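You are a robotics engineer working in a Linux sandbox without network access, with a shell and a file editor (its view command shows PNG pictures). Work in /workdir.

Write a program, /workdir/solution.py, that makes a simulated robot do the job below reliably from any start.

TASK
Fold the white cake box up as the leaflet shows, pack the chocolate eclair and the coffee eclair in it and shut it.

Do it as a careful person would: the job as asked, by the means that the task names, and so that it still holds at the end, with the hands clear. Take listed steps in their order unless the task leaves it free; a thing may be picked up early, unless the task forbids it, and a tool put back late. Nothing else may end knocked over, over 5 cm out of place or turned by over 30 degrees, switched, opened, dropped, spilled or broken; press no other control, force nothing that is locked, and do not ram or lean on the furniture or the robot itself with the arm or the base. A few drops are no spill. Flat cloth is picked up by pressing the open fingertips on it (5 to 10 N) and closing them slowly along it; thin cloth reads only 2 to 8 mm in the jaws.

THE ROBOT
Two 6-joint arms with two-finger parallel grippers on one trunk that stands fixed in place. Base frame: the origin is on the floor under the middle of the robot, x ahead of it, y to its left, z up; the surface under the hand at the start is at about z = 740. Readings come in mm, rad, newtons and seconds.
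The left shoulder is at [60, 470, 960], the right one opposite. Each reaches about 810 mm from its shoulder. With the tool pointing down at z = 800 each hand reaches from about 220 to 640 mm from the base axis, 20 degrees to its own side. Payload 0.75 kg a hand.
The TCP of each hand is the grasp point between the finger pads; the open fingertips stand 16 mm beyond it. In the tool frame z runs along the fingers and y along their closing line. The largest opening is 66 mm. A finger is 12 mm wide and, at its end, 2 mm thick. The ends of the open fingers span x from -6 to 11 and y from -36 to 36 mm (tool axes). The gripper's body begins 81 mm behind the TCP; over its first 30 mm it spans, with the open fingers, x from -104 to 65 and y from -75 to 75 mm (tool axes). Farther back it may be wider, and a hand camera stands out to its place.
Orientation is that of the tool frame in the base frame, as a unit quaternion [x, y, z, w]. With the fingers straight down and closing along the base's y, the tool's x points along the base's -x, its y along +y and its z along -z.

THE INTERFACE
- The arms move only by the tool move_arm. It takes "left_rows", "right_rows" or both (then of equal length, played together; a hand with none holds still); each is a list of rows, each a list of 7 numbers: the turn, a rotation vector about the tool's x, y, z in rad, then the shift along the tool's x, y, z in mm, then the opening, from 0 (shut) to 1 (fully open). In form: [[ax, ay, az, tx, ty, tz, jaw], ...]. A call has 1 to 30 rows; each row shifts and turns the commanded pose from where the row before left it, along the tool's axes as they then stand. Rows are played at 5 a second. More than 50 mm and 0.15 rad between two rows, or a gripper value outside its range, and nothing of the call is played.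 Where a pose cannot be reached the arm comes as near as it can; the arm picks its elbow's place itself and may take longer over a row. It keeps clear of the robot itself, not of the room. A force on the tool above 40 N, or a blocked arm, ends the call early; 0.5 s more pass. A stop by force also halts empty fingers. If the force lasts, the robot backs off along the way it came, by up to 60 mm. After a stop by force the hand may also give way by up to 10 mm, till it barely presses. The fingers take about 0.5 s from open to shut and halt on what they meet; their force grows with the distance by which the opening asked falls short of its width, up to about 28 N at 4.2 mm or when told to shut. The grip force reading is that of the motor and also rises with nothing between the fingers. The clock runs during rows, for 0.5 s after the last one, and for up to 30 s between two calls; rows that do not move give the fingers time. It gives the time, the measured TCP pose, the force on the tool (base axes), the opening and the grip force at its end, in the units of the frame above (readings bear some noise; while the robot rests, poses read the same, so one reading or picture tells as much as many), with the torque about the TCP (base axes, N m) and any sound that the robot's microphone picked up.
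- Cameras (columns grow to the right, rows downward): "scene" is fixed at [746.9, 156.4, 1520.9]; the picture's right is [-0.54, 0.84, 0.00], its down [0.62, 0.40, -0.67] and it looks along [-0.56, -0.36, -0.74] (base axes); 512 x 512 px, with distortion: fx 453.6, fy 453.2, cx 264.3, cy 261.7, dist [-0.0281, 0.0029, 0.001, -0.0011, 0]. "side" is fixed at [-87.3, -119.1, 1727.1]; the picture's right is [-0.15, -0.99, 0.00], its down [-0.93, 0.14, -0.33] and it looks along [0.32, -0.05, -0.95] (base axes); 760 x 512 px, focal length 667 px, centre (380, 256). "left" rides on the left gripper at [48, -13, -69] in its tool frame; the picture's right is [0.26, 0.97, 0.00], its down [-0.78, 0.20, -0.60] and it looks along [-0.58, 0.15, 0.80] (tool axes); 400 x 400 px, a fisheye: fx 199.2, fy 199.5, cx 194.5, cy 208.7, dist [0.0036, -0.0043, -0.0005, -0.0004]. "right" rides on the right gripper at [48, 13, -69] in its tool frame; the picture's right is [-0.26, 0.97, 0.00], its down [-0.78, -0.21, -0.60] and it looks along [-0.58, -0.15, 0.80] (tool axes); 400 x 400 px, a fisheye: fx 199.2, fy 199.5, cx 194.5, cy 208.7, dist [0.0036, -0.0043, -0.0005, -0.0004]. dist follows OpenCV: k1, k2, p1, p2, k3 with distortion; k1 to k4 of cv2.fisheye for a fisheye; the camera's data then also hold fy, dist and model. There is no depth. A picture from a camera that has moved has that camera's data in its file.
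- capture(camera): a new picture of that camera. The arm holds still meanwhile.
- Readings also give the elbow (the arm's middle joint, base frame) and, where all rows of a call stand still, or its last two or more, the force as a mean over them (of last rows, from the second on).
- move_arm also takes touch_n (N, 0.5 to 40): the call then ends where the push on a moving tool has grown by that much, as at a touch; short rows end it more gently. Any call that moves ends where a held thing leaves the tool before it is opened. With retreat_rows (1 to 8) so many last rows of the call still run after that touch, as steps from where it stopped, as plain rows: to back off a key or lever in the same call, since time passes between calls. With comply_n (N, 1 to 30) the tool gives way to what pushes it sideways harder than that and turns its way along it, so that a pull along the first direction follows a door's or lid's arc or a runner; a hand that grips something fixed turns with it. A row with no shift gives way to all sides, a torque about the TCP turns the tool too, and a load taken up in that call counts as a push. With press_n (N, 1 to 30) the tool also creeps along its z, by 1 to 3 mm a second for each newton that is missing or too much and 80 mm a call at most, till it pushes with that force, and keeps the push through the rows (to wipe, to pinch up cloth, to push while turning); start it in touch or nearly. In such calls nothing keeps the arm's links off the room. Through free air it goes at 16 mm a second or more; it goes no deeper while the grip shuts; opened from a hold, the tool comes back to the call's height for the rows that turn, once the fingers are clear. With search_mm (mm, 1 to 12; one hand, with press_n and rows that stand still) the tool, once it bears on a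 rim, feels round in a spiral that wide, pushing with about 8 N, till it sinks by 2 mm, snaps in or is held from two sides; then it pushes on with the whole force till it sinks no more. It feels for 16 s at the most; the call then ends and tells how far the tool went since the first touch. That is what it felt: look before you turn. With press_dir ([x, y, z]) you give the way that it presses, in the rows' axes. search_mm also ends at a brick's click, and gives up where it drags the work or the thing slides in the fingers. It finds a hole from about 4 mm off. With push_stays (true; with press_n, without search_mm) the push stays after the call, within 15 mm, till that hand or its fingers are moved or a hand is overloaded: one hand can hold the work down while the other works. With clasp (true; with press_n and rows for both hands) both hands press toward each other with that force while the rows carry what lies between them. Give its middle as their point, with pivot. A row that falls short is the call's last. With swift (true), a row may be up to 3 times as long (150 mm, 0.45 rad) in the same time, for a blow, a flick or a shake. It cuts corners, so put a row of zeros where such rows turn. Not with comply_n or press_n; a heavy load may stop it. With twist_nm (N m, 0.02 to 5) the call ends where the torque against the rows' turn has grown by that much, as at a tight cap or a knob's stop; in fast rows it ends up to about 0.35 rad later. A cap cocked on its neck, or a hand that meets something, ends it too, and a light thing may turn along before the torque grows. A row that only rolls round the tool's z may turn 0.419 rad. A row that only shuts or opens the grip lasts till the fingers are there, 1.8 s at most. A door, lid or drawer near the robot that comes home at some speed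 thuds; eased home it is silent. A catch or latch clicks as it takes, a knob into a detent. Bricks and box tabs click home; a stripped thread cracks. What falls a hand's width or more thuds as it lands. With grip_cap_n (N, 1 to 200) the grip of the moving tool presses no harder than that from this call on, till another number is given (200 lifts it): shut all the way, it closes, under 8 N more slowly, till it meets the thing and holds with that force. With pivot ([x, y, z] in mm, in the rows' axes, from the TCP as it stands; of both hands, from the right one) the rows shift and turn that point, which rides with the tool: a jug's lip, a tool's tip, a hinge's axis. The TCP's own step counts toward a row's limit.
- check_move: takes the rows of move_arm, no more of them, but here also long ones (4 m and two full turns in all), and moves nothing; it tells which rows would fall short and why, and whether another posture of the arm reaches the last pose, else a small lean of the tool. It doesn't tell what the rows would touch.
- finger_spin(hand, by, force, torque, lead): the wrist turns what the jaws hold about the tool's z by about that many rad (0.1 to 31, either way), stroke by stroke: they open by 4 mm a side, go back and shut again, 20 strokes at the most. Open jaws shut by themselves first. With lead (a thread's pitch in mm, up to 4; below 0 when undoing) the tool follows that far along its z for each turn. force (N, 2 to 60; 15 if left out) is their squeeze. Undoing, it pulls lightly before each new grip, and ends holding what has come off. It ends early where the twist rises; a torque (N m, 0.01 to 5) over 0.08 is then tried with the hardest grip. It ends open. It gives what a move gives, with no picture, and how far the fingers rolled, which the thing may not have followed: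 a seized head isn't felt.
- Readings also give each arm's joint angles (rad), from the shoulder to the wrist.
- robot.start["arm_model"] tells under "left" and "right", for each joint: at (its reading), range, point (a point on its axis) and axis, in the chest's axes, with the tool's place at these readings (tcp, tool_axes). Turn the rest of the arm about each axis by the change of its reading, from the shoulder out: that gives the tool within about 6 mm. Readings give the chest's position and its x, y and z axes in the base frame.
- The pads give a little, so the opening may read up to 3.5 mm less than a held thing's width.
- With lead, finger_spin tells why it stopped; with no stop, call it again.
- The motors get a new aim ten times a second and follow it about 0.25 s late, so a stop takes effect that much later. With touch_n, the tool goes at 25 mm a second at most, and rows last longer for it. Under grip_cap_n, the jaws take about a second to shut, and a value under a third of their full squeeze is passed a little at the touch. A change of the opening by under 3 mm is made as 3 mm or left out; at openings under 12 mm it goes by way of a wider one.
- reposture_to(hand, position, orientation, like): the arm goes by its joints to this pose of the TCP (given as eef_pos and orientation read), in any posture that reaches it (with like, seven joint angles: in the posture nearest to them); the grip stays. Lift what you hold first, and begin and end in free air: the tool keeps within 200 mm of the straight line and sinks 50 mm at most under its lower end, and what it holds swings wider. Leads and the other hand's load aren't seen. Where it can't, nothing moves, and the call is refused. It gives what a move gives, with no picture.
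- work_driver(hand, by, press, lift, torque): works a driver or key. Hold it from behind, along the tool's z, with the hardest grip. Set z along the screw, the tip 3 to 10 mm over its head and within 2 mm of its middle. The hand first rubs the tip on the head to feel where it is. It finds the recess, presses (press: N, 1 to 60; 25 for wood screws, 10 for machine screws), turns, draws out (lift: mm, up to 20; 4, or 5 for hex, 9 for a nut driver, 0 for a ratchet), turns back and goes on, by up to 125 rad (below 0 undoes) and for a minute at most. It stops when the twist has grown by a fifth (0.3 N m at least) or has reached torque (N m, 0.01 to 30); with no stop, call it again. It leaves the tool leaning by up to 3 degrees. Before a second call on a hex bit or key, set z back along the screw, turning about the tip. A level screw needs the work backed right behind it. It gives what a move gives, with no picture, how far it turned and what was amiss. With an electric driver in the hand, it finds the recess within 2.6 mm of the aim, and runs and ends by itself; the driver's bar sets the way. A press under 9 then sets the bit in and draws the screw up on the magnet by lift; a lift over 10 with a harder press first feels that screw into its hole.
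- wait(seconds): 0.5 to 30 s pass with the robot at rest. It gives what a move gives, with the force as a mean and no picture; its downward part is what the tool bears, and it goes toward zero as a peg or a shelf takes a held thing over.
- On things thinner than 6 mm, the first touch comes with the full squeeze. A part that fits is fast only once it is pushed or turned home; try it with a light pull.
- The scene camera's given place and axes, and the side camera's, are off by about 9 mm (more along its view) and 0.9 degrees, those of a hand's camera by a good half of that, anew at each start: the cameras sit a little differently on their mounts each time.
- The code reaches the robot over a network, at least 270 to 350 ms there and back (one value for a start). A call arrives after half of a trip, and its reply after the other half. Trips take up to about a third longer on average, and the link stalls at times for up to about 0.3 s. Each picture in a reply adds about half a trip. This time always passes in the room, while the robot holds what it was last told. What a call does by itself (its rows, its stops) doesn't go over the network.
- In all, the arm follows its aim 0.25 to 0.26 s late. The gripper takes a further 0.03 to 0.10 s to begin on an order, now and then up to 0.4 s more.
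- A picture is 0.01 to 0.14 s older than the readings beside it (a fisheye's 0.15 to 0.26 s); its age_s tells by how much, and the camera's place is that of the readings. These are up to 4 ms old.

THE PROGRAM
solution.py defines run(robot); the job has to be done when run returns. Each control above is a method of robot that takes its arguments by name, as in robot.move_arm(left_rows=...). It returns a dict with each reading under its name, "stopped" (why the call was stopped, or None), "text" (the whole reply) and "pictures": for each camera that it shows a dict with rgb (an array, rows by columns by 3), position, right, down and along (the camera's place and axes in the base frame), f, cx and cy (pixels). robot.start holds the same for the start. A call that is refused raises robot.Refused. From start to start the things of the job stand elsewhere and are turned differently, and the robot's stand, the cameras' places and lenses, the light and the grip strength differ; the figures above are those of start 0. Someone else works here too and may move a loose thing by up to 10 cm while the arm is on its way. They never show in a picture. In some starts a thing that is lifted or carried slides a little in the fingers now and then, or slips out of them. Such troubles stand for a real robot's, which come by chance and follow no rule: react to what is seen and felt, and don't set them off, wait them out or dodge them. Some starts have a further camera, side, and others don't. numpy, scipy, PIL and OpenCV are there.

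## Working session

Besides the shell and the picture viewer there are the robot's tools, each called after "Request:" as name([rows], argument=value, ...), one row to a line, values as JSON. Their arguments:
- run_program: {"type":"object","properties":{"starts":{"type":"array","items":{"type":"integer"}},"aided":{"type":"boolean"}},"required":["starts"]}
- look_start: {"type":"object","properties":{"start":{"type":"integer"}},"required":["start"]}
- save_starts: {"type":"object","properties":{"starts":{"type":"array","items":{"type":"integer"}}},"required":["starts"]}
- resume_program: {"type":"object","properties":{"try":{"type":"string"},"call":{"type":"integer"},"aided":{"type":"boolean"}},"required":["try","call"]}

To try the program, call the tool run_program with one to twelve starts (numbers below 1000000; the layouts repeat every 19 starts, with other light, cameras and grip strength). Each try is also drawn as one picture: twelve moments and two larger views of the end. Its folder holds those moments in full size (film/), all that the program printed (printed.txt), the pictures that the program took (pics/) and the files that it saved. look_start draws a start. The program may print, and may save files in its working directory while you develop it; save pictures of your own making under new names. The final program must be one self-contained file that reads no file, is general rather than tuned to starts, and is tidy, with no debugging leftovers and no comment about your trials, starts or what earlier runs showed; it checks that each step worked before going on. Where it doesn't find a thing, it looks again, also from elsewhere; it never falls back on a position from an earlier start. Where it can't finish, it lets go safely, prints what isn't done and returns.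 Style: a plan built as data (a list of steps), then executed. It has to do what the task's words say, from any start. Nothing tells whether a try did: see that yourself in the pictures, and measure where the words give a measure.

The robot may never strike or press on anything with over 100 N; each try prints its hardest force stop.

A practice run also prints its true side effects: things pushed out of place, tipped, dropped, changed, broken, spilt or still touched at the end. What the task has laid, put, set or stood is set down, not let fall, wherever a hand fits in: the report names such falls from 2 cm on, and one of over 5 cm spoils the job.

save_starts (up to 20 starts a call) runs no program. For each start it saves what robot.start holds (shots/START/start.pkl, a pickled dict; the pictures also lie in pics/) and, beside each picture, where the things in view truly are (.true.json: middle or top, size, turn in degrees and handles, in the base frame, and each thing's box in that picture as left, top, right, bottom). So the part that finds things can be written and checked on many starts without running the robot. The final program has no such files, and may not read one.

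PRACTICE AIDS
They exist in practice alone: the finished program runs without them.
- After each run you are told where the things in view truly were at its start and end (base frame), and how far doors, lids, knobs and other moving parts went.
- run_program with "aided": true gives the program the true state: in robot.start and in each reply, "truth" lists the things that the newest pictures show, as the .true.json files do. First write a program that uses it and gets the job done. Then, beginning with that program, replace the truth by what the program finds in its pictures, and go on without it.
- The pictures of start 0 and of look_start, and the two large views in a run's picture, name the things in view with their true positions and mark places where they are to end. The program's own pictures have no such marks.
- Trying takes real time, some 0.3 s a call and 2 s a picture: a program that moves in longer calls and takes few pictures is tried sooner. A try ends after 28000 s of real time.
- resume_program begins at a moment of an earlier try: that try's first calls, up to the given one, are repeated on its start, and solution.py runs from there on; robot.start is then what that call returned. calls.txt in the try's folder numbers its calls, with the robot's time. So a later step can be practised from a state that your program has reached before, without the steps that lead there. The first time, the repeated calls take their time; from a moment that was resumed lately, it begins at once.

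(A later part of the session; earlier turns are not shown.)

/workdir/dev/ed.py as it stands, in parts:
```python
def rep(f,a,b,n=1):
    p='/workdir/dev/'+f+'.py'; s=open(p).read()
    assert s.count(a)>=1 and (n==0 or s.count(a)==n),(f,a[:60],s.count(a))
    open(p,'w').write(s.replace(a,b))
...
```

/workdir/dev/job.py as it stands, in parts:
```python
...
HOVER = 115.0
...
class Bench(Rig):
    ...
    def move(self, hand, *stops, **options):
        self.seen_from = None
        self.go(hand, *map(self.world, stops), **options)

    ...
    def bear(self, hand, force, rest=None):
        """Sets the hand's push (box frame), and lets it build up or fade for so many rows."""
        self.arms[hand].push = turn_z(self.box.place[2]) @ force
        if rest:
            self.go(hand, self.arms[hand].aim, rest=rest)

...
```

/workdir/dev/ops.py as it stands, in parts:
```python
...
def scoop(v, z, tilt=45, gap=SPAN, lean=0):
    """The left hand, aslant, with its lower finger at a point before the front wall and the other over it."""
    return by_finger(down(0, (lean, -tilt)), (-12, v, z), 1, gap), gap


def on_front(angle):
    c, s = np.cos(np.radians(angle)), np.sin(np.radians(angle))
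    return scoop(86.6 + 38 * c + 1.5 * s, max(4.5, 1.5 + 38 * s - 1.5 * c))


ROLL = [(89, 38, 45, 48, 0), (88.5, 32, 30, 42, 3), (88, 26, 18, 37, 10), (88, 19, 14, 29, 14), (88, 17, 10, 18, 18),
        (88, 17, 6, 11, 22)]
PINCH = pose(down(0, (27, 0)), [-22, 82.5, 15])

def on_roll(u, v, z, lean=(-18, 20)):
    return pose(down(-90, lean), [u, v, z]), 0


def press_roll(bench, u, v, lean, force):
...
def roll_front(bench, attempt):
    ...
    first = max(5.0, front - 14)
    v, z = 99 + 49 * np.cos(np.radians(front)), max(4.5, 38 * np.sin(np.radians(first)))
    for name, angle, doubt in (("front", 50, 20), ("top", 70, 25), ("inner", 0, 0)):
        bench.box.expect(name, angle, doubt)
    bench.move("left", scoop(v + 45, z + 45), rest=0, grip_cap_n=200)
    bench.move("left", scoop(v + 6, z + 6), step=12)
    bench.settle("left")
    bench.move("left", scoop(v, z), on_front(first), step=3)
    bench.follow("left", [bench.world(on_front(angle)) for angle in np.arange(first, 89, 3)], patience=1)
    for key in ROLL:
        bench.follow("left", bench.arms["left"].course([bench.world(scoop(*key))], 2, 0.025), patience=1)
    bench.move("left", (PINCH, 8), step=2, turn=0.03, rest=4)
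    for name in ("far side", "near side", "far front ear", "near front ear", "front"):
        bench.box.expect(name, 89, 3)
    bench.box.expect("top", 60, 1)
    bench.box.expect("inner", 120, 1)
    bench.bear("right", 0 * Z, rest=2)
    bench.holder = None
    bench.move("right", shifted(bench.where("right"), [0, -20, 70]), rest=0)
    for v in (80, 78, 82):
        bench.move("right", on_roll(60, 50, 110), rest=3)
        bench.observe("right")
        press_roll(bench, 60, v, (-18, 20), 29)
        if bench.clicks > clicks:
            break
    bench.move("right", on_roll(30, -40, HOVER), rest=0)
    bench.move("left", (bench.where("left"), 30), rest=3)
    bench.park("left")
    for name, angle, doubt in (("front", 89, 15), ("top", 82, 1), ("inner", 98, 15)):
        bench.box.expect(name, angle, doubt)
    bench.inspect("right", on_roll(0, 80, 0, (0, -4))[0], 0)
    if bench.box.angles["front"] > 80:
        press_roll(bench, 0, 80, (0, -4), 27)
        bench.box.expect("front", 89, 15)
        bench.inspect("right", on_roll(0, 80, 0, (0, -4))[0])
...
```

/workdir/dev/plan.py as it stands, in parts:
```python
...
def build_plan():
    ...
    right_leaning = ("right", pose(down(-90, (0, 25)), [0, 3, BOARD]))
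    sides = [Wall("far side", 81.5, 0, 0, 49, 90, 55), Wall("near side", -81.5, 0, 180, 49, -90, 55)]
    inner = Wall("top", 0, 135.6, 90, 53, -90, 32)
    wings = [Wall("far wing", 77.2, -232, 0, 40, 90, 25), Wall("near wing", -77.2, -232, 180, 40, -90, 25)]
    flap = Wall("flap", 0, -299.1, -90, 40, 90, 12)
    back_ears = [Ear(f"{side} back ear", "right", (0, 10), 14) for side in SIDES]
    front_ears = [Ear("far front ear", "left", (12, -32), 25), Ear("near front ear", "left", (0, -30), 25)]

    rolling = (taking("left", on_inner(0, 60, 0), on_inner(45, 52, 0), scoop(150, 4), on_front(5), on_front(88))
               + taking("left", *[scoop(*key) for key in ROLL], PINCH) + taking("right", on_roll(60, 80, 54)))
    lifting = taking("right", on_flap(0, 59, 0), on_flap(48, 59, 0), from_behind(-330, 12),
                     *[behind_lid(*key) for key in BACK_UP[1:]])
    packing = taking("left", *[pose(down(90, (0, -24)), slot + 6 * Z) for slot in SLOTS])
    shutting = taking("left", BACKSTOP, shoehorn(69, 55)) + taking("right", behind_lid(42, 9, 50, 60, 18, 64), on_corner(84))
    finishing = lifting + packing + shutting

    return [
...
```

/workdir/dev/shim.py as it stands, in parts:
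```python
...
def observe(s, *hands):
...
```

```bash
cd /workdir/dev; cat rig.py shim.py util.py mk.py
```

```text
# ---------------------------------------------------------------- moving the hands

HANDS = ("left", "right")
SPAN = 66.0
REACH = 598.0
DOWN = np.diag([-1.0, 1.0, -1.0])
SOFTNESS = np.radians([0.45, 0.22, 0.2, 0.25, 0.25, 1.0])


class Blocked(Exception):
    """An attempt cannot go on; the step may be tried again."""


def down(yaw=0.0, lean=(0.0, 0.0)):
    """Fingers down, turned by yaw about the vertical, then swung by so many degrees to point toward lean."""
    return rot(np.cross(np.radians([lean[0], lean[1], 0.0]), Z)) @ turn_z(yaw) @ DOWN


def by_finger(R, point, sign, gap):
    """The pose that puts the tip of the finger on the tool's sign * y side at a point."""
    return pose(R, np.asarray(point, float) - R[:, 1] * sign * gap / 2)


def between(A, B, t):
    return pose(A[:3, :3] @ rot(rotvec(A[:3, :3].T @ B[:3, :3]) * t), A[:3, 3] + (B[:3, 3] - A[:3, 3]) * t)


def apart(A, B):
    return np.linalg.norm(B[:3, 3] - A[:3, 3]), np.linalg.norm(rotvec(A[:3, :3].T @ B[:3, :3]))


def shifted(T, by):
    return pose(T[:3, :3], T[:3, 3] + by)


def at_height(T, z):
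    return shifted(T, Z * (z - T[2, 3]))


class Arm:
    """One arm: its calibration, and the commands that bring the true fingertips to a pose.

    A push (newtons, base axes) is made by commanding the soft joints beyond the pose."""

    def __init__(self, name):
        self.name = name
        self.offsets, self.mount = np.zeros(6), MOUNT[name]
        self.q = self.command = self.aim = None
        self.adrift = True
        self.gap = self.width = SPAN
        self.way, self.trim = np.zeros(6), np.zeros(6)
        self.push, self.load = np.zeros(3), np.zeros(3)

    def tip(self):
        return forward(self.name, self.q + self.offsets) @ TIP

    def camera(self):
        return forward(self.name, self.q + self.offsets) @ self.mount

    def joints_for(self, T):
        q = inverse(self.name, T @ inv(TIP))
        return None if q is None else q - self.offsets

    def stretch(self, T):
        """From the shoulder to the wrist."""
        return apply(T, [-TIP[0, 3], 0, -TIP[2, 3] - HAND_LENGTH]) - SHOULDER[self.name]

    def within_reach(self, T):
        stretch = self.stretch(T)
        return shifted(T, -unit(stretch) * max(0.0, np.linalg.norm(stretch) - REACH))

    def slack(self, q):
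        """By how much each joint sags under the arm's weight, and by how much friction holds it back."""
        T, points, axes = chain(self.name, q)
        hand = T[:3, 3] - 100 * T[:3, 2]

        def lever(point, joint):
            return axes[joint] @ np.cross(Z, point - points[joint]) / 1000

        shoulder = 0.6 * lever(points[2], 1) + 0.8 * lever(points[3], 1) + lever(hand, 1)
        elbow = 0.8 * lever(points[3], 2) + lever(hand, 2)
        sag = [0, -1.32 * shoulder, -0.4 * elbow, -6 * lever(hand, 3), -3 * lever(hand, 4), 0]
        return np.radians(sag), np.radians([0.1, 0.08 + 0.68 * shoulder, 0.3, 0.1, 0.11, 0.1])

    def rebase(self):
        """Takes the arm to be commanded to where it stands."""
        self.command, self.aim = forward(self.name, self.q + self.slack(self.q)[0]), self.tip()
        self.way, self.trim, self.load = np.zeros(6), np.zeros(6), np.zeros(3)
        self.adrift = True

    def row(self, T, gap):
        q, before = self.joints_for(T), self.joints_for(self.aim)
        if before is not None:
            self.way = np.clip(self.way + (q - before) / np.radians(0.12), -1, 1)
        sag, friction = self.slack(q)
        self.load = self.load + np.clip(self.push - self.load, -7, 7)
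        give = SOFTNESS * (jacobian(self.name, q)[:3].T @ self.load) / 1000
        step = untwist(inv(self.command) @ forward(self.name, q + sag + friction * self.way + give + self.trim))
        step /= max(1.0, np.linalg.norm(step[:3]) / 0.148, np.linalg.norm(step[3:]) / 49)
        self.command, self.aim, self.gap = self.command @ twist(step), T, gap
        return [float(x) for x in (*step, np.clip(gap / SPAN, 0, 1))]

    def parts(self, A, B):
        """Into how many rows the way from A to B has to be split."""
        distance, angle = apart(A, B)
        a, b = self.joints_for(A), self.joints_for(B)
        turn = 0 if a is None or b is None else np.abs(a - b).max()
        return int(np.ceil(max(distance / 32, angle / 0.115, turn / 0.17, 1) - 1e-6))

    def course(self, stops, step=28.0, turn=0.09):
        """Evenly spaced poses and openings through the stops, each a pose or a pose with an opening."""
        A, gap, out = self.aim, self.gap, []
        for stop in stops:
            B, to = stop if isinstance(stop, tuple) else (stop, gap)
            distance, angle = apart(A, B)
            count = int(np.ceil(max(distance / step, angle / turn, abs(to - gap) / 22, 1) - 1e-6))
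            out += [(between(A, B, k / count), gap + (to - gap) * k / count) for k in range(1, count + 1)]
            A, gap = B, to
        return out

    def swing(self, T, gap):
        """A course to T in which all joints turn evenly, and the tips stay above the straight line."""
        a, b = self.joints_for(self.aim), self.joints_for(T)
        if a is None or b is None:
            return self.course([(T, gap)])
        count, out = self.parts(self.aim, T), []
        for t in np.arange(1, count + 1) / count:
            P = forward(self.name, a + (b - a) * t + self.offsets) @ TIP
            line = self.aim[2, 3] + (T[2, 3] - self.aim[2, 3]) * t
            out.append((self.within_reach(at_height(P, max(P[2, 3], line))), self.gap + (gap - self.gap) * t))
        return out


class Rig:
    """The robot, moved by the poses of its fingertips."""

    def __init__(self, robot):
        self.robot = robot
        self.arms = {name: Arm(name) for name in HANDS}
        self.clicks = 0
        self.note(robot.start)
        for arm in self.arms.values():
            arm.rebase()

    def note(self, reply):
        for name, arm in self.arms.items():
            if f"{name}_joint angles" in reply:
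                arm.q = np.delete(np.array(reply[f"{name}_joint angles"], float), 2)
                arm.width = reply[f"{name}_grip_width"]
        for heard in re.findall(r"heard:.*", reply.get("text", "")):
            self.clicks += heard.count("click")
        return reply

    def call(self, control, **arguments):
        try:
            return self.note(getattr(self.robot, control)(**arguments))
        except self.robot.Refused as refusal:
            raise Blocked(f"{control} was refused: {refusal}") from None

    def wait(self, seconds):
        self.call("wait", seconds=seconds)

    def anchor(self, hand):
        """In free air: gives the arm an absolute command where it is, so that the commanded pose is known."""
        arm = self.arms[hand]
        arm.rebase()
        self.call("reposture_to", hand=hand, position=arm.command[:3, 3].tolist(),
                  orientation=Rotation.from_matrix(arm.command[:3, :3]).as_quat().tolist())
        arm.aim, arm.adrift = arm.tip(), False

    def refine(self, courses):
        """Pads the courses to one length, and splits the rows in which a joint would turn too far."""
        out = {hand: [(self.arms[hand].aim, None)] for hand in courses}
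        for k in range(max(map(len, courses.values()))):
            goals = {hand: course[min(k, len(course) - 1)] for hand, course in courses.items()}
            parts = max(self.arms[hand].parts(out[hand][-1][0], T) for hand, (T, _) in goals.items())
            for hand, (T, gap) in goals.items():
                out[hand] += [(between(out[hand][-1][0], T, i / parts), gap) for i in range(1, parts + 1)]
        for hand, course in out.items():
            if any(self.arms[hand].joints_for(T) is None for T, _ in course[1:]):
                raise Blocked(f"out of the {hand} hand's reach")
        return {hand: course[1:] for hand, course in out.items()}

    def play(self, courses, rest=1, patience=3, **options):
        """Plays lists of (pose, opening) for one hand or both, going on after so many stops."""
        courses = {hand: course + course[-1:] * rest for hand, course in self.refine(courses).items()}
        while any(courses.values()):
            rows = {f"{hand}_rows": [self.arms[hand].row(*goal) for goal in course[:30]]
                    for hand, course in courses.items()}
            reply = self.call("move_arm", **rows, **options)
            if "out of reach" in reply["text"]:
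                for hand in courses:
                    self.arms[hand].rebase()
                raise Blocked("a pose was out of reach")
            if reply["stopped"]:
                courses, patience = self.take_up(courses, reply["stopped"]), patience - 1
                if patience < 0:
                    raise Blocked(reply["stopped"])
                courses = self.refine(courses)
            else:
                courses = {hand: course[30:] for hand, course in courses.items()}

    def take_up(self, courses, stop):
        """What is left to play after a stop, which takes the push off both hands."""
        row = re.search(r"row (\d+)", stop)
        done = int(row.group(1)) - 1 if row else min(30, *map(len, courses.values())) - 1
        left = {}
        for hand, arm in self.arms.items():
            if hand in courses:
                left[hand] = [(arm.within_reach(arm.tip()), courses[hand][done][1])] * 3 + courses[hand][done:]
            elif arm.push.any():
                left[hand] = [(arm.aim, arm.gap)]
            arm.rebase()
        return left

    def go(self, hand, *stops, step=28.0, turn=0.09, **options):
        self.play({hand: self.arms[hand].course(stops, step, turn)}, **options)

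    def follow(self, hand, course, **options):
        """Plays a course against a load, trimming the command by what the hand lags."""
        arm = self.arms[hand]
        for first in range(0, len(course), 7):
            self.play({hand: course[first:first + 7]}, **options)
            arm.trim = np.clip(arm.trim + 0.6 * (arm.joints_for(arm.aim) - arm.q), -0.03, 0.03)

    def error(self, hand):
        arm = self.arms[hand]
        return arm.tip()[:3, 3] - arm.aim[:3, 3]

    def settle(self, hand):
        """In free air: trims the command till the fingertips are where they were sent."""
        arm = self.arms[hand]
        for _ in range(2):
            if np.linalg.norm(self.error(hand)) > 1.5:
                arm.trim = np.clip(arm.trim + 0.8 * (arm.joints_for(arm.aim) - arm.q), -0.02, 0.02)
                self.go(hand, arm.aim)

    def rise(self, hand, height, **options):
        arm = self.arms[hand]
        if arm.aim[2, 3] < TABLE + height - 2:
            self.go(hand, arm.within_reach(at_height(arm.aim, TABLE + height)), **options)

    def travel(self, hand, T, gap=None, height=100.0, rest=1):
        """Up to a height over the table, and from there through free air to T."""
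        arm = self.arms[hand]
        self.rise(hand, height, rest=0)
        if arm.adrift:
            self.anchor(hand)
        arm.trim = np.zeros(6)
        self.play({hand: arm.swing(arm.within_reach(T), arm.gap if gap is None else gap)}, rest, patience=0)


# ---- development shim
import pickle, base64, sys, traceback, time as _time
LOG, TRUE, COUNT, MARK = [], {}, [0], {}
SHORT = {'left side':'far side','right side':'near side','left front ear':'far front ear','right front ear':'near front ear','left back ear':'far back ear','right back ear':'near back ear','left lid wing':'far wing','right lid wing':'near wing','front wall':'front','wall top':'top','inner wall':'inner','back wall':'back','lid flap':'flap','white cake box':'box'}
def _truth(r):
    for t in r.get('truth') or []:
        n = t['name'].replace('white cake box ', ''); TRUE[SHORT.get(n, n)] = t
def _where():
    f, out = sys._getframe(2), []
    while f:
        out.append(f'{f.f_code.co_name}:{f.f_lineno}'); f = f.f_back
    return out
def _entry(s, kind, **kw):
    LOG.append(dict(kind=kind, n=COUNT[0], t=MARK.get('t', 0), truth=dict(TRUE), cpu=_time.process_time(), box=deepcopy(s.box.__dict__) if getattr(s, 'box', None) else None, **kw)); return LOG[-1]
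_call = Rig.call
def call(s, control, **kw):
    COUNT[0] += 1
    try: r = _call(s, control, **kw)
    except Blocked as e:
        _entry(s, 'refused', why=str(e), stack=_where()); raise
    _truth(r); MARK['t'] = r.get('time_s', MARK.get('t', 0))
    e = _entry(s, 'pic' if control == 'capture' else 'move', control=control, stack=_where(), r={k: v for k, v in r.items() if k not in ('pictures', 'truth')},
               arms={h: deepcopy(a.__dict__) for h, a in s.arms.items()})
    if control == 'capture':
        e.update(cam=kw['camera'], pic={k: v for k, v in r['pictures'][kw['camera']].items() if k != 'rgb'}, fixed=dict(s.fixed), leaflet=s.leaflet, tray=s.tray)
    return r
Rig.call = call
def true_box():
    b = TRUE['box']; return np.array([b['centre'][0], b['centre'][1], (b['yaw'] + 360) % 360 - 180])
_observe = Bench.observe
def observe(s, *hands):
    prior = deepcopy(s.box.__dict__)
    try: views = _observe(s, *hands)
    except Blocked:
        _entry(s, 'observe', prior=prior, ok=False, hands=hands); views = None
        if 'place' not in FLAGS: raise
        s.box.doubts = {n: min(d, 3.0) for n, d in s.box.doubts.items()}
    else: _entry(s, 'observe', prior=prior, ok=True, hands=hands, agree=agreement(views, s.box))
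    if 'angles' in FLAGS and TRUE:
        for n in s.box.angles:
            if n in TRUE: s.box.angles[n] = float(TRUE[n]['now'])
        if s.box.angles['front'] < 75: s.box.angles['top'] += 0.87 * s.box.angles['inner']; s.box.angles['inner'] = 0.0
    if 'place' in FLAGS and TRUE:
        if 'dB' not in MARK: MARK['dB'] = on_table(s.box.place) @ inv(on_table(true_box()))
        s.box.place = place_of(MARK['dB'] @ on_table(true_box()))
    return views
Bench.observe = observe
_find_eclair = find_eclair
def find_eclair(views, centre, reach, others=()):
    found = _find_eclair(views, centre, reach, others)
    LOG.append(dict(kind='eclair', n=COUNT[0], t=MARK.get('t', 0), truth=dict(TRUE), box=None, found=found, args=(centre, reach, list(others))))
    if 'eclair' not in FLAGS: return found
    ps = [place_of(MARK['dB'] @ on_table([*t['centre'][:2], (t['yaw'] + 90) % 180 - 90])) for n, t in TRUE.items() if 'eclair' in n]
    ps = [p for p in ps if np.all(np.abs(p[:2] - np.array(centre[:2])) < np.array(reach) + 10) and all(np.linalg.norm(p[:2] - o[:2]) > 20 for o in others)]
    return (min(ps, key=lambda p: np.linalg.norm(p[:2] - found[0][:2])), 0.9) if ps else (found[0], 0.0)
def _save(bench):
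    d = {k: v for k, v in bench.__dict__.items() if k not in ('robot', 'arms', 'box')}
    return pickle.dumps(dict(d=d, arms={h: a.__dict__ for h, a in bench.arms.items()}, box=bench.box.__dict__ if bench.box else None, n=COUNT[0], truth=TRUE, mark=MARK))
class Stop(BaseException): pass
_plan = build_plan
def build_plan():
    def spy(i, step):
        def act(bench, attempt, *things):
            if MARK.get('moved') != COUNT[0] and 'nomark' not in FLAGS and LOG and LOG[-1]['kind'] != 'move': bench.wait(0.5)
            _entry(bench, 'attempt', step=i, words=step.words, attempt=attempt, state=_save(bench))
            MARK['step'] = i
            if i > LAST: raise Stop()
            try: step.act(bench, attempt, *things)
            except Blocked as e:
                _entry(bench, 'blocked', step=i, why=str(e)); raise
            _entry(bench, 'acted', step=i, done=bool(step.done(bench)))
        return step._replace(act=act)
    plan = [spy(i, s) for i, s in enumerate(_plan())]
    MARK_PLAN[:] = plan
    return plan[FIRST:]
MARK_PLAN = []
_init = Bench.__init__
def init(s, robot):
    _truth(robot.start)
    if not STATE: return _init(s, robot)
    st = pickle.loads(base64.b64decode(STATE))
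    s.__dict__.update(st['d']); s.robot = robot; s.arms = {h: Arm(h) for h in HANDS}
    for h in HANDS: s.arms[h].__dict__.update(st['arms'][h])
    s.box = Box(np.zeros(3)); s.box.__dict__.update(st['box']); COUNT[0] = st['n']; MARK.update(st['mark'])
    TRUE.update({**st['truth'], **TRUE}); BENCH.append(s)
Bench.__init__ = init
BENCH = []
_perform = perform
def perform(bench, step, following):
    if bench.holder and BENCH:
        BENCH.clear()
        for p in MARK_PLAN:
            if p.holder and p.holder[0] == bench.holder[0] and np.allclose(p.holder[1], bench.holder[1]): bench.holder = p.holder
    return _perform(bench, step, following) or ('goon' in FLAGS and MARK.get('step', 0) > 6 and (recover(bench) or True))
_run = run
def run(robot):
    try: globals().get('experiment', _run)(robot)
    except Stop: print('stopped for practice')
    except Exception: print(traceback.format_exc()[-900:])
    finally: pickle.dump(LOG, open('log.pkl', 'wb'))
import pickle,glob,json,sys,time,os
for _f in 'kin cam model rig see calib job ops plan'.split(): exec(open(f'/workdir/dev/{_f}.py').read())
np.set_printoptions(suppress=True,linewidth=200,precision=1)
def rundir(n):
    a=str(n).split('.'); return sorted(glob.glob(f'/workdir/runs/{int(a[0]):03d}_'+(f'start{a[1]}' if len(a)>1 else '*')))[0]
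def load(n): return pickle.load(open(rundir(n)+'/log.pkl','rb'))
def pics(n): return [l for l in load(n) if l['kind']=='pic']
def truth(s):
    things={}
    for f in glob.glob(f'/workdir/shots/{s}/pics/*.true.json'):
        for t in json.load(open(f))['things']: things[t['name'].replace('white cake box ','')]=t
    return things
def start(s): return pickle.load(open(f'/workdir/shots/{s}/start.pkl','rb'))
def tplace(b,add=180): return np.array([b['centre'][0],b['centre'][1],(b['yaw']+add+180)%360-180])
def rectify(p,T,u0,u1,v0,v1,s=2,z=3):
    U,V=np.meshgrid(np.arange(u1,u0,-1/s),np.arange(v1,v0,-1/s),indexing='ij')
    px=project(p,apply(T,np.stack([U,V,U*0+z],-1))).astype('f4')
    return cv2.remap(p['rgb'][:,:,::-1].copy(),px[...,0],px[...,1],cv2.INTER_CUBIC)
def overlay(v,box,S=1.0,white=False):
    im=v.picture['rgb'][:,:,::-1].copy() if not white else cv2.cvtColor((127+127*v.white).astype('u1'),cv2.COLOR_GRAY2BGR)
    im=cv2.resize(im,None,fx=S,fy=S,interpolation=cv2.INTER_CUBIC)
    i,_,px,n=silhouette(v,box)
    if len(px):
        o,f=find_edges(v,px,n,2)
        for q,ok in zip(px,f): cv2.circle(im,tuple(((q+.5)*S-.5).round().astype(int)),1,(0,200,0) if ok else (0,0,255),-1)
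    return im
def sheet(ims,cols,size=None):
    size=size or ims[0].shape[0]
    def sq(a):
        m=(a.shape[1]-a.shape[0])//2; a=a[:,m:m+a.shape[0]]; return cv2.resize(a,(size,size),interpolation=cv2.INTER_AREA)
    ims=[sq(a) for a in ims]
    while len(ims)%cols: ims.append(ims[0]*0)
    cv2.imwrite('/workdir/v/m.png',np.vstack([np.hstack(ims[i:i+cols]) for i in range(0,len(ims),cols)]))
_D={}
def load(n):
    d=rundir(n); L=pickle.load(open(d+'/log.pkl','rb')); files=sorted((f for f in glob.glob(d+'/pics/*.png') if not os.path.basename(f).startswith('000_')),key=lambda f:int(os.path.basename(f).split('_')[0]))
    P=[e for e in L if e['kind']=='pic']
    for e,f in zip(P,files[-len(P):] if P else []): e['file']=f
    return L
def picture(e):
    p=dict(e['pic'])
    if 'rgb' not in p: p['rgb']=cv2.imread(e['file'])[:,:,::-1].copy()
    return p
def mkview(e,doubt=None):
    class B(Bench):
        def __init__(s): pass
        def call(s,c,camera): return {'pictures':{camera:picture(e)}}
    b=B(); b.arms={h:Arm(h) for h in HANDS}
    for h in HANDS: b.arms[h].__dict__.update(e['arms'][h])
    b.fixed,b.leaflet,b.tray=e['fixed'],e['leaflet'],e['tray']
    return b.view(e['cam'],doubt)
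def mkbox(d):
    b=Box(np.zeros(3)); b.__dict__.update(deepcopy(d)); return b
def observes(L):
    """(entry, picture entries, true box) for each observe"""
    out=[];dB=None
    for i,e in enumerate(L):
        if e['kind']=='observe':
            k=len(e['hands'])+len(L[i-1].get('fixed',{})); ps=L[i-k:i]; t=None
            if 'box' in e['truth']:
                P=on_table(tplace(e['truth']['box']))
                if dB is None: dB=on_table(e['box']['place'])@inv(P)
                t=Box(place_of(dB@P))
                for n in t.angles: t.angles[n]=float(e['truth'].get(n,{}).get('now',e['box']['angles'][n]))
            out.append((e,ps,t))
    return out
def wire(v,box,im,S,col):
    for p in box.polygons(PANELS)[1::2]:
        cv2.polylines(im,[(((v.pixels(p)+.5)*S-.5)*8).round().astype('i4')],True,col,1,cv2.LINE_AA,3)
def crop(v,box,im,S,size):
    px=v.pixels(box.rim()); px=px[v.shows(px)]; c=(px.min(0)+px.max(0))/2; h=max(px.max(0)-px.min(0))/2+15
    M=np.array([[1,0,-(c[0]-h)*S],[0,1,-(c[1]-h)*S]])*size/(2*h*S); return cv2.warpAffine(im,M,(size,size),flags=cv2.INTER_AREA)
def show(v,box,size=400,white=False,mode='o'):
    S=2; im=overlay(v,box,S,white) if mode=='o' else cv2.resize(v.picture['rgb'][:,:,::-1].copy(),None,fx=S,fy=S,interpolation=cv2.INTER_CUBIC)
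    if mode=='w': wire(v,box,im,S,(255,0,0))
    return crop(v,box,im,S,size)
# usage: mk.py final | mk.py [from=RUN[.start]:call] [last=N] [flags=a,b] [exp=file]
import sys,pickle,glob,base64
D='/workdir/dev/'
src=''.join(open(D+p+'.py').read() for p in 'head kin cam model rig see calib job ops plan'.split() if glob.glob(D+p+'.py'))
o=dict(a.split('=') for a in sys.argv[1:] if '=' in a)
if 'final' not in sys.argv:
    state,first='',0
    if 'from' in o:
        r,n=o['from'].split(':'); a=r.split('.'); run=sorted(glob.glob(f'/workdir/runs/{int(a[0]):03d}_'+(f'start{a[1]}' if len(a)>1 else '*')))[0]
        e=[l for l in pickle.load(open(run+'/log.pkl','rb')) if l['kind']=='attempt' and l['n']==int(n)][0]
        state,first=base64.b64encode(e['state']).decode(),int(o.get('first',e['step'])); print(run,e['words'])
    src+=f"\nSTATE={state!r}\nFIRST={first}\nLAST={o.get('last',99)}\nFLAGS={o.get('flags','').split(',')!r}\n"+open(D+'shim.py').read()
    if 'exp' in o: src+=open(D+o['exp']).read()
open('/workdir/solution.py','w').write(src)
compile(src,'solution.py','exec')
```

```bash
cd /workdir/dev; cat ed.py; cat > /tmp/e1.py <<'EOF'
exec(open('/workdir/dev/ed.py').read())
rep('ops.py','''    return scoop(86.6 + 38 * c + 1.5 * s, max(4.5, 1.5 + 38 * s - 1.5 * c))
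''','''    return scoop(86.6 + 38 * c + 1.5 * s, max(4.5, 1.5 + 38 * s - 1.5 * c), np.interp(angle, (50, 82), (45, 62)))
''')
rep('ops.py','''ROLL = [(89, 38, 45, 48, 0), (88.5, 32, 30, 42, 3), (88, 26, 18, 37, 10), (88, 19, 14, 29, 14), (88, 17, 10, 18, 18),
        (88, 17, 6, 11, 22)]
''','''ROLL = [(93.4, 39, 65, 43, 0), (97.6, 37, 44, 38, 0), (94.2, 35.7, 29, 39, 2), (90.2, 31, 19, 38, 6),
        (88.5, 24, 16, 35, 10), (88, 19, 14, 29, 14), (88, 17, 10, 18, 18), (88, 17, 6, 11, 22)]
''')
rep('ops.py','np.arange(first, 89, 3)]','np.arange(first, 83, 3)]')
rep('ops.py','''    for v in (80, 78, 82):
        bench.move("right", on_roll(60, 50, 110), rest=3)
        bench.observe("right")
        press_roll(bench, 60, v, (-18, 20), 29)
        if bench.clicks > clicks:
            break
    bench.move("right", on_roll(30, -40, HOVER), rest=0)
''','''    bench.bear("left", -8 * Z, rest=2)
    for v in (80, 78, 82, 76, 80):
        bench.move("right", on_roll(60, 50, 110), rest=3)
        bench.observe("right")
        press_roll(bench, 60, v, (-18, 20), 31)
        if bench.clicks > clicks:
            break
    bench.move("right", on_roll(30, -40, HOVER), rest=0)
    bench.bear("left", 0 * Z, rest=2)
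''')
rep('plan.py','on_front(88)','on_front(82)')
EOF
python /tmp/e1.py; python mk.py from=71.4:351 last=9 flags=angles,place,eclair
```

```text
def rep(f,a,b,n=1):
    p='/workdir/dev/'+f+'.py'; s=open(p).read()
    assert s.count(a)>=1 and (n==0 or s.count(a)==n),(f,a[:60],s.count(a))
    open(p,'w').write(s.replace(a,b))
def func(f,name,new):
    """replace a top-level def/class (or a method, name with leading spaces)"""
    import re
    p='/workdir/dev/'+f+'.py'; L=open(p).read().split('\n'); ind=len(name)-len(name.lstrip())
    i=[k for k,l in enumerate(L) if re.match(' '*ind+r'(def|class) '+name.strip()+r'\b',l)]; assert len(i)==1,(name,i); i=i[0]
    j=i+1
    while j<len(L) and (not L[j].strip() or len(L[j])-len(L[j].lstrip())>ind): j+=1
    while not L[j-1].strip(): j-=1
    open(p,'w').write('\n'.join(L[:i]+(new.strip('\n').split('\n') if new else [])+L[j+(0 if new else 2-(ind>0)):]))
/workdir/runs/071_start4 lift the front wall
Traceback (most recent call last):
  File "/tmp/e1.py", line 2, in <module>
    rep('ops.py','''    return scoop(86.6 + 38 * c + 1.5 * s, max(4.5, 1.5 + 38 * s - 1.5 * c))
    ~~~^^^^^^^^^^^^^^^^^^^^^^^^^^^^^^^^^^^^^^^^^^^^^^^^^^^^^^^^^^^^^^^^^^^^^^^^^^^^^^^^^^^^^^^^
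    ''','''    return scoop(86.6 + 38 * c + 1.5 * s, max(4.5, 1.5 + 38 * s - 1.5 * c), np.interp(angle, (50, 82), (45, 62)))
    ^^^^^^^^^^^^^^^^^^^^^^^^^^^^^^^^^^^^^^^^^^^^^^^^^^^^^^^^^^^^^^^^^^^^^^^^^^^^^^^^^^^^^^^^^^^^^^^^^^^^^^^^^^^^^^^^^^^^^^^^
    ''')
    ^^^^
  File "<string>", line 2, in rep
FileNotFoundError: [Errno 2] No such file or directory: '/workdir/dev/ops.py.py'
```

Request:
resume_program(try="071_start4", call=351, aided=true)

```text
start 4: the program ran to its end; ended at 1421 s after 331 calls; force stops 0; side effects: none; picture: runs/073_start4/film.png
truly, at the start (base frame, mm): white cake box middle [461.0, -240.0, 741.0], turned 164.0 degrees; chocolate eclair middle [530.0, 117.0, 756.0], turned 178.0 degrees; white cake box inside top [461.0, -242.0, 743.0], turned 164.0 degrees; coffee eclair middle [455.0, 120.0, 756.0], turned 178.0 degrees; white cake box back wall middle [431.0, -347.0, 741.0], turned to -0.0 degrees (shut 90.0, open 0.0); white cake box right back ear middle [329.0, -317.0, 741.0], turned to 0.0 degrees (shut 90.0, open 0.0); white cake box right side middle [359.0, -211.0, 741.0], turned to 0.0 degrees (shut 90.0, open 0.0); white cake box left back ear middle [533.0, -375.0, 741.0], turned to 0.0 degrees (shut 90.0, open 0.0); white cake box left side middle [563.0, -269.0, 741.0], turned to 0.0 degrees (shut 90.0, open 0.0); white cake box lid middle [402.0, -449.0, 741.0], turned to 0.0 degrees (shut 90.0, open 0.0); white cake box right lid wing middle [309.0, -426.0, 741.0], turned to 0.0 degrees (shut 90.0, open 0.0); white cake box front wall middle [492.0, -133.0, 741.0], turned to -0.0 degrees (shut 90.0, open 0.0); white cake box right front ear middle [390.0, -103.0, 741.0], turned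 to -0.0 degrees (shut 90.0, open 0.0); white cake box left lid wing middle [493.0, -478.0, 741.0], turned to 0.0 degrees (shut 90.0, open 0.0); white cake box wall top middle [500.0, -106.0, 741.0], turned to -0.0 degrees (shut 90.0, open 0.0); cake box leaflet middle [729.0, -290.0, 873.0], turned -89.0 degrees
truly, at the end (base frame, mm): white cake box middle [353.0, -140.0, 742.0], turned 175.0 degrees; chocolate eclair middle [530.0, 117.0, 756.0], turned 178.0 degrees; white cake box inside top [353.0, -142.0, 743.0], turned 175.0 degrees; coffee eclair middle [455.0, 120.0, 756.0], turned 178.0 degrees; white cake box wall top middle [361.0, -57.0, 791.0], turned to 86.7 degrees (shut 90.0, open 0.0); white cake box inner wall middle [360.0, -61.0, 767.0], turned to 92.4 degrees (shut 90.0, open 0.0); white cake box front wall middle [361.0, -54.0, 766.0], turned to 89.4 degrees (shut 90.0, open 0.0); white cake box right front ear middle [308.0, -53.0, 766.0], turned to 89.6 degrees (shut 90.0, open 0.0); white cake box right side middle [272.0, -133.0, 766.0], turned to 89.1 degrees (shut 90.0, open 0.0); white cake box left side middle [435.0, -148.0, 766.0], turned to 89.1 degrees (shut 90.0, open 0.0); white cake box right back ear middle [291.0, -225.0, 766.0], turned to 76.2 degrees (shut 90.0, open 0.0); white cake box left back ear middle [400.0, -234.0, 766.0], turned to 77.6 degrees (shut 90.0, open 0.0); white cake box back wall middle [344.0, -251.0, 742.0], turned to -0.0 degrees (shut 90.0, open 0.0); small baking tray middle [493.0, 118.0, 745.0], turned 178.0 degrees; white cake box lid middle [335.0, -357.0, 741.0], turned to 0.0 degrees (shut 90.0, open 0.0); white cake box right lid wing middle [239.0, -352.0, 742.0], turned to 0.1 degrees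 (shut 90.0, open 0.0)
truly, parts that move: white cake box back wall turns from 90 (shut) to 0 (open) degrees: -0 at the start, -0.6 to 1.7 on the way, -0 at the end; white cake box right back ear turns from 90 (shut) to 0 (open) degrees: 0 at the start, 0 to 77.1 on the way, 76.2 at the end; white cake box right side turns from 90 (shut) to 0 (open) degrees: 0 at the start, 0 to 90 on the way, 89.1 at the end; white cake box left back ear turns from 90 (shut) to 0 (open) degrees: 0 at the start, 0 to 78.6 on the way, 77.6 at the end; white cake box left side turns from 90 (shut) to 0 (open) degrees: 0 at the start, 0 to 90.1 on the way, 89.1 at the end; white cake box lid turns from 90 (shut) to 0 (open) degrees: 0 at the start, -0.2 to 1.9 on the way, 0 at the end; white cake box right lid wing turns from 90 (shut) to 0 (open) degrees: 0 at the start, 0 to 0.1 on the way, 0.1 at the end; white cake box front wall turns from 90 (shut) to 0 (open) degrees: -0 at the start, -0.2 to 91.3 on the way, 89.4 at the end
stopped for practice
```

```bash
cd /workdir/dev; sed -i "s/rep('ops.py'/rep('ops'/; s/rep('plan.py'/rep('plan'/" /tmp/e1.py; python /tmp/e1.py && python lg.py 73 all 7 9 | tail -30; python mk.py from=71.4:351 last=9 flags=angles,place,eclair
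```

```text
== s/073_start4
[351] 764s 7.0 lift the inner wall's edge | fs=80 ns=79 ffe=82 nfe=63 fbe=78 nbe=77 | 374,-175,7    
[376] 819s 7.1 lift the inner wall's edge | top=3 | 374,-188,7    
[394] 854s 7.2 lift the inner wall's edge |  | 376,-202,7    
[412] 889s 7.3 lift the inner wall's edge | top=10 | 375,-210,7    
[430] 924s 7.4 lift the inner wall's edge | top=20 | 375,-216,8    
[448] 960s 7.5 lift the inner wall's edge | in=14 | 375,-221,8   top:32/20 in:0/14 
[463] 992s 7.6 lift the inner wall's edge | top=34 in=18 | 374,-225,8   top:50/34 in:0/18 
[478] 1024s 7.7 lift the inner wall's edge | top=47 in=20 | 372,-231,8   top:65/47 in:0/20 OK
[514] 1100s 8.0 lift the front wall off th | fs=85 ns=72 fr=22 in=17 | 359,-143,-5   top:62/48 in:0/17 OK
[535] 1146s 9.0 roll the inner wall into i | ns=83 nfe=82 fr=51 top=57 in=50 | 390,-101,-6 e31 s1 top:101/57 in:0/50 
[626] 1315s 9.1 roll the inner wall into i | fs=89 ns=89 ffe=90 nfe=90 fr=89 top=87 in=92 | 355,-142,-5 e4   OK
/workdir/runs/071_start4 lift the front wall
```

```bash
cd /workdir/dev; python lg.py 72 all 7 9 | tail -30; cat lg.py; diff <(sed -n '/^def lift_edge/,/^def lift_further/p' ../runs/072_start4/solution.py 2>/dev/null) <(sed -n '/^def lift_edge/,/^def lift_further/p' ops.py); ls ../runs/072_start4
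```

```text
== s/072_start4
[351] 764s 7.0 lift the inner wall's edge | fs=80 ns=79 ffe=82 nfe=63 fbe=78 nbe=77 top=13 | 374,-174,6    
[376] 819s 7.1 lift the inner wall's edge | top=20 | 374,-186,6    
[395] 856s 7.2 lift the inner wall's edge | in=16 | 374,-192,7   top:34/20 in:0/16 
[411] 889s 7.3 lift the inner wall's edge | top=31 in=22 | 373,-195,7  s1 top:50/31 in:0/22 
[429] 925s 7.4 lift the inner wall's edge | top=40 in=26 | 375,-202,7   top:63/40 in:0/26 OK
[469] 1006s 8.0 lift the front wall off th | fs=85 ns=72 fr=22 top=38 in=23 | 360,-140,-5 e4  top:58/38 in:0/23 OK
[490] 1052s 9.0 roll the inner wall into i | fs=89 ns=89 ffe=90 nfe=90 fr=89 top=87 in=92 | 357,-140,-5 e4 s2  OK
# lg.py RUN[.start] [a b]  : attempts, or all calls from a to b ;  lg.py RUN all -> one line per start
exec(open('/workdir/dev/util.py').read())
AB={'far side':'fs','near side':'ns','far front ear':'ffe','near front ear':'nfe','far back ear':'fbe','near back ear':'nbe','far wing':'fw','near wing':'nw','front':'fr','top':'top','inner':'in','back':'bk','lid':'lid','flap':'fl'}
I=lambda v:','.join(f'{x:.0f}' for x in v)
def tang(e): return {n:e['truth'][n]['now'] for n in AB if n in e['truth'] and 'now' in e['truth'][n]}
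def tb(e): return tplace(e['truth']['box']) if 'box' in e['truth'] else None
def diffs(e,lim=4):
    t=tang(e); return ' '.join(f"{AB[n]}:{e['box']['angles'][n]:.0f}/{t[n]:.0f}" for n in t if abs(e['box']['angles'][n]-t[n])>lim)
def attempts(L,lo=0,hi=99):
    said={};dB=None;line='';worst=0;step=0
    for e in L:
        if e['kind']=='attempt':
            step=e['step'];line=f"[{e['n']}] {e['t']:.0f}s {e['step']}.{e['attempt']} {e['words'][:26]}";worst=0;stops=0
        if e['kind']=='move' and e['r'].get('stopped') and line: stops+=1
        if e['kind']=='observe' and e['ok'] and tb(e) is not None:
            if dB is None: dB=on_table(e['box']['place'])@inv(on_table(tb(e)))
            d=e['box']['place']-place_of(dB@on_table(tb(e))); worst=max(worst,np.hypot(d[0],d[1])+abs(d[2])*1.5)
        if e['kind'] in('blocked','acted'):
            t=tang(e) or (e['box']['angles'] if e['box'] else {}); ch=' '.join(f'{AB[n]}={v:.0f}' for n,v in t.items() if abs(v-said.get(n,0))>=2); said.update({n:v for n,v in t.items() if abs(v-said.get(n,0))>=2})
            if lo<=step<=hi: print(line,'|',ch,'|',I(e['box']['place']) if e['box'] else '',f'e{worst:.0f}' if worst>3 else '',f's{stops}' if stops else '',diffs(e) if e['box'] else '', e.get('why','')[:70] or ('OK' if e['done'] else ''))
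        if e['kind']=='refused' and lo<=step<=hi: print('   refused',e['n'],e['why'][:150])
def calls(L,a,b):
    said={};dB=np.eye(4);first=True;last=None
    st=[e for e in L if e['kind']=='attempt']
    if st and 'dB' in pickle.loads(st[-1]['state'])['mark']: dB=pickle.loads(st[-1]['state'])['mark']['dB']; first=False
    for e in L:
        if e['kind']=='observe' and e['ok'] and first and tb(e) is not None: dB=on_table(e['box']['place'])@inv(on_table(tb(e))); first=False
        t=tang(e); ch=' '.join(f'{AB[n]}={v:.0f}' for n,v in t.items() if abs(v-said.get(n,0))>=1.5); said.update({n:v for n,v in t.items() if abs(v-said.get(n,0))>=1.5})
        if not a<=e['n']<=b: last=e if e['kind']=='move' else last; continue
        if e['kind']=='move':
            B=dB@on_table(tb(e)) if tb(e) is not None else on_table(e['box']['place']); out=''
            for h in HANDS:
                A=Arm(h);A.__dict__.update(e['arms'][h])
                if A.aim[2,3]<TABLE+200 and (last is None or np.abs(last['arms'][h]['q']-A.q).max()>0.003 or abs(last['arms'][h]['width']-A.width)>.5):
                    out+=f" {h[0]} {I((inv(B)@A.tip())[:3,3])} e{I(B[:3,:3].T@(A.tip()-A.aim)[:3,3])} w{A.width:.0f} F{I(B[:3,:3].T@e['r'][h+'_wrist_force'])}"
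            fn=[s for s in e['stack'] if s.split(':')[0] not in('call','play','go','move','trace','bear','wait','travel','rise','follow','<listcomp>')][0]
            P=place_of(B); mv=I(P) if last is None or tb(e) is None or np.abs(tb(e)-tb(last)).max()>=1 else ''
            tl=e['truth'].get('box',{}).get('tilt')
            print(f"{e['n']} {fn}{out} {ch} {mv}",f't{tl}' if tl else '',('STOP '+e['r']['stopped'][10:60]) if e['r'].get('stopped') else '',*re.findall('heard:.*|out of reach',e['r'].get('text','')))
            last=e
        elif e['kind']=='observe': print(f"{e['n']} OBS",e['hands'],e.get('agree'),'' if e['ok'] else 'FAILED',I(e['box']['place']-place_of(dB@on_table(tb(e)))) if tb(e) is not None else I(e['box']['place']),diffs(e,3))
        elif e['kind']!='pic': print(e['n'],e['kind'],e.get('words',''),e.get('why',''))
if __name__=='__main__':
    a=sys.argv
    if len(a)>2 and a[2]=='all':
        for d in sorted(glob.glob(f'/workdir/runs/{int(a[1]):03d}_*')):
            print('==',d[-12:]); attempts(pickle.load(open(d+'/log.pkl','rb')),*map(int,a[3:]))
    elif len(a)>2 and a[2]=='s': attempts(load(a[1]),*map(int,a[3:]))
    elif len(a)>2: calls(load(a[1]),int(a[2]),int(a[3]))
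    else: attempts(load(a[1]))
calls.txt
film
film.png
log.pkl
pics
printed.txt
solution.py
```

Request:
resume_program(try="071_start4", call=351, aided=true)

```text
start 4: the program ran to its end; ended at 1185 s after 210 calls; force stops 3, the hardest at 46 N; side effects: none; picture: runs/074_start4/film.png
truly, at the start (base frame, mm): white cake box middle [461.0, -240.0, 741.0], turned 164.0 degrees; chocolate eclair middle [530.0, 117.0, 756.0], turned 178.0 degrees; white cake box inside top [461.0, -242.0, 743.0], turned 164.0 degrees; coffee eclair middle [455.0, 120.0, 756.0], turned 178.0 degrees; white cake box back wall middle [431.0, -347.0, 741.0], turned to -0.0 degrees (shut 90.0, open 0.0); white cake box right back ear middle [329.0, -317.0, 741.0], turned to 0.0 degrees (shut 90.0, open 0.0); white cake box right side middle [359.0, -211.0, 741.0], turned to 0.0 degrees (shut 90.0, open 0.0); white cake box left back ear middle [533.0, -375.0, 741.0], turned to 0.0 degrees (shut 90.0, open 0.0); white cake box left side middle [563.0, -269.0, 741.0], turned to 0.0 degrees (shut 90.0, open 0.0); white cake box lid middle [402.0, -449.0, 741.0], turned to 0.0 degrees (shut 90.0, open 0.0); white cake box right lid wing middle [309.0, -426.0, 741.0], turned to 0.0 degrees (shut 90.0, open 0.0); white cake box front wall middle [492.0, -133.0, 741.0], turned to -0.0 degrees (shut 90.0, open 0.0); white cake box right front ear middle [390.0, -103.0, 741.0], turned to -0.0 degrees (shut 90.0, open 0.0); white cake box left lid wing middle [493.0, -478.0, 741.0], turned to 0.0 degrees (shut 90.0, open 0.0); white cake box wall top middle [500.0, -106.0, 741.0], turned to -0.0 degrees (shut 90.0, open 0.0); cake box leaflet middle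 [729.0, -290.0, 873.0], turned -89.0 degrees
truly, at the end (base frame, mm): white cake box middle [345.0, -140.0, 742.0], turned 175.0 degrees; chocolate eclair middle [530.0, 117.0, 756.0], turned 178.0 degrees; white cake box inside top [345.0, -142.0, 743.0], turned 175.0 degrees; coffee eclair middle [455.0, 120.0, 756.0], turned 178.0 degrees; white cake box wall top middle [353.0, -57.0, 791.0], turned to 85.6 degrees (shut 90.0, open 0.0); white cake box inner wall middle [353.0, -61.0, 767.0], turned to 93.6 degrees (shut 90.0, open 0.0); white cake box front wall middle [354.0, -54.0, 766.0], turned to 89.4 degrees (shut 90.0, open 0.0); white cake box right front ear middle [301.0, -52.0, 766.0], turned to 89.6 degrees (shut 90.0, open 0.0); white cake box left front ear middle [406.0, -62.0, 766.0], turned to 89.6 degrees (shut 90.0, open 0.0); white cake box right side middle [264.0, -132.0, 766.0], turned to 89.1 degrees (shut 90.0, open 0.0); white cake box left side middle [427.0, -148.0, 766.0], turned to 89.1 degrees (shut 90.0, open 0.0); white cake box right back ear middle [282.0, -224.0, 766.0], turned to 75.8 degrees (shut 90.0, open 0.0); white cake box left back ear middle [392.0, -234.0, 766.0], turned to 77.3 degrees (shut 90.0, open 0.0); white cake box back wall middle [335.0, -251.0, 742.0], turned to -0.0 degrees (shut 90.0, open 0.0); small baking tray middle [493.0, 118.0, 745.0], turned 178.0 degrees; white cake box lid middle [325.0, -356.0, 741.0], turned to 0.0 degrees (shut 90.0, open 0.0)
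truly, parts that move: white cake box back wall turns from 90 (shut) to 0 (open) degrees: -0 at the start, -0.7 to 0.3 on the way, -0 at the end; white cake box right back ear turns from 90 (shut) to 0 (open) degrees: 0 at the start, 0 to 77.1 on the way, 75.8 at the end; white cake box right side turns from 90 (shut) to 0 (open) degrees: 0 at the start, 0 to 89.1 on the way, 89.1 at the end; white cake box left back ear turns from 90 (shut) to 0 (open) degrees: 0 at the start, 0 to 78.6 on the way, 77.3 at the end; white cake box left side turns from 90 (shut) to 0 (open) degrees: 0 at the start, 0 to 89.6 on the way, 89.1 at the end; white cake box lid turns from 90 (shut) to 0 (open) degrees: 0 at the start, -0.2 to 0.2 on the way, 0 at the end; white cake box right lid wing turns from 90 (shut) to 0 (open) degrees: 0 at the start, 0 to 0.1 on the way, 0.1 at the end; white cake box front wall turns from 90 (shut) to 0 (open) degrees: -0 at the start, -0.2 to 94.9 on the way, 89.4 at the end
stopped for practice
```

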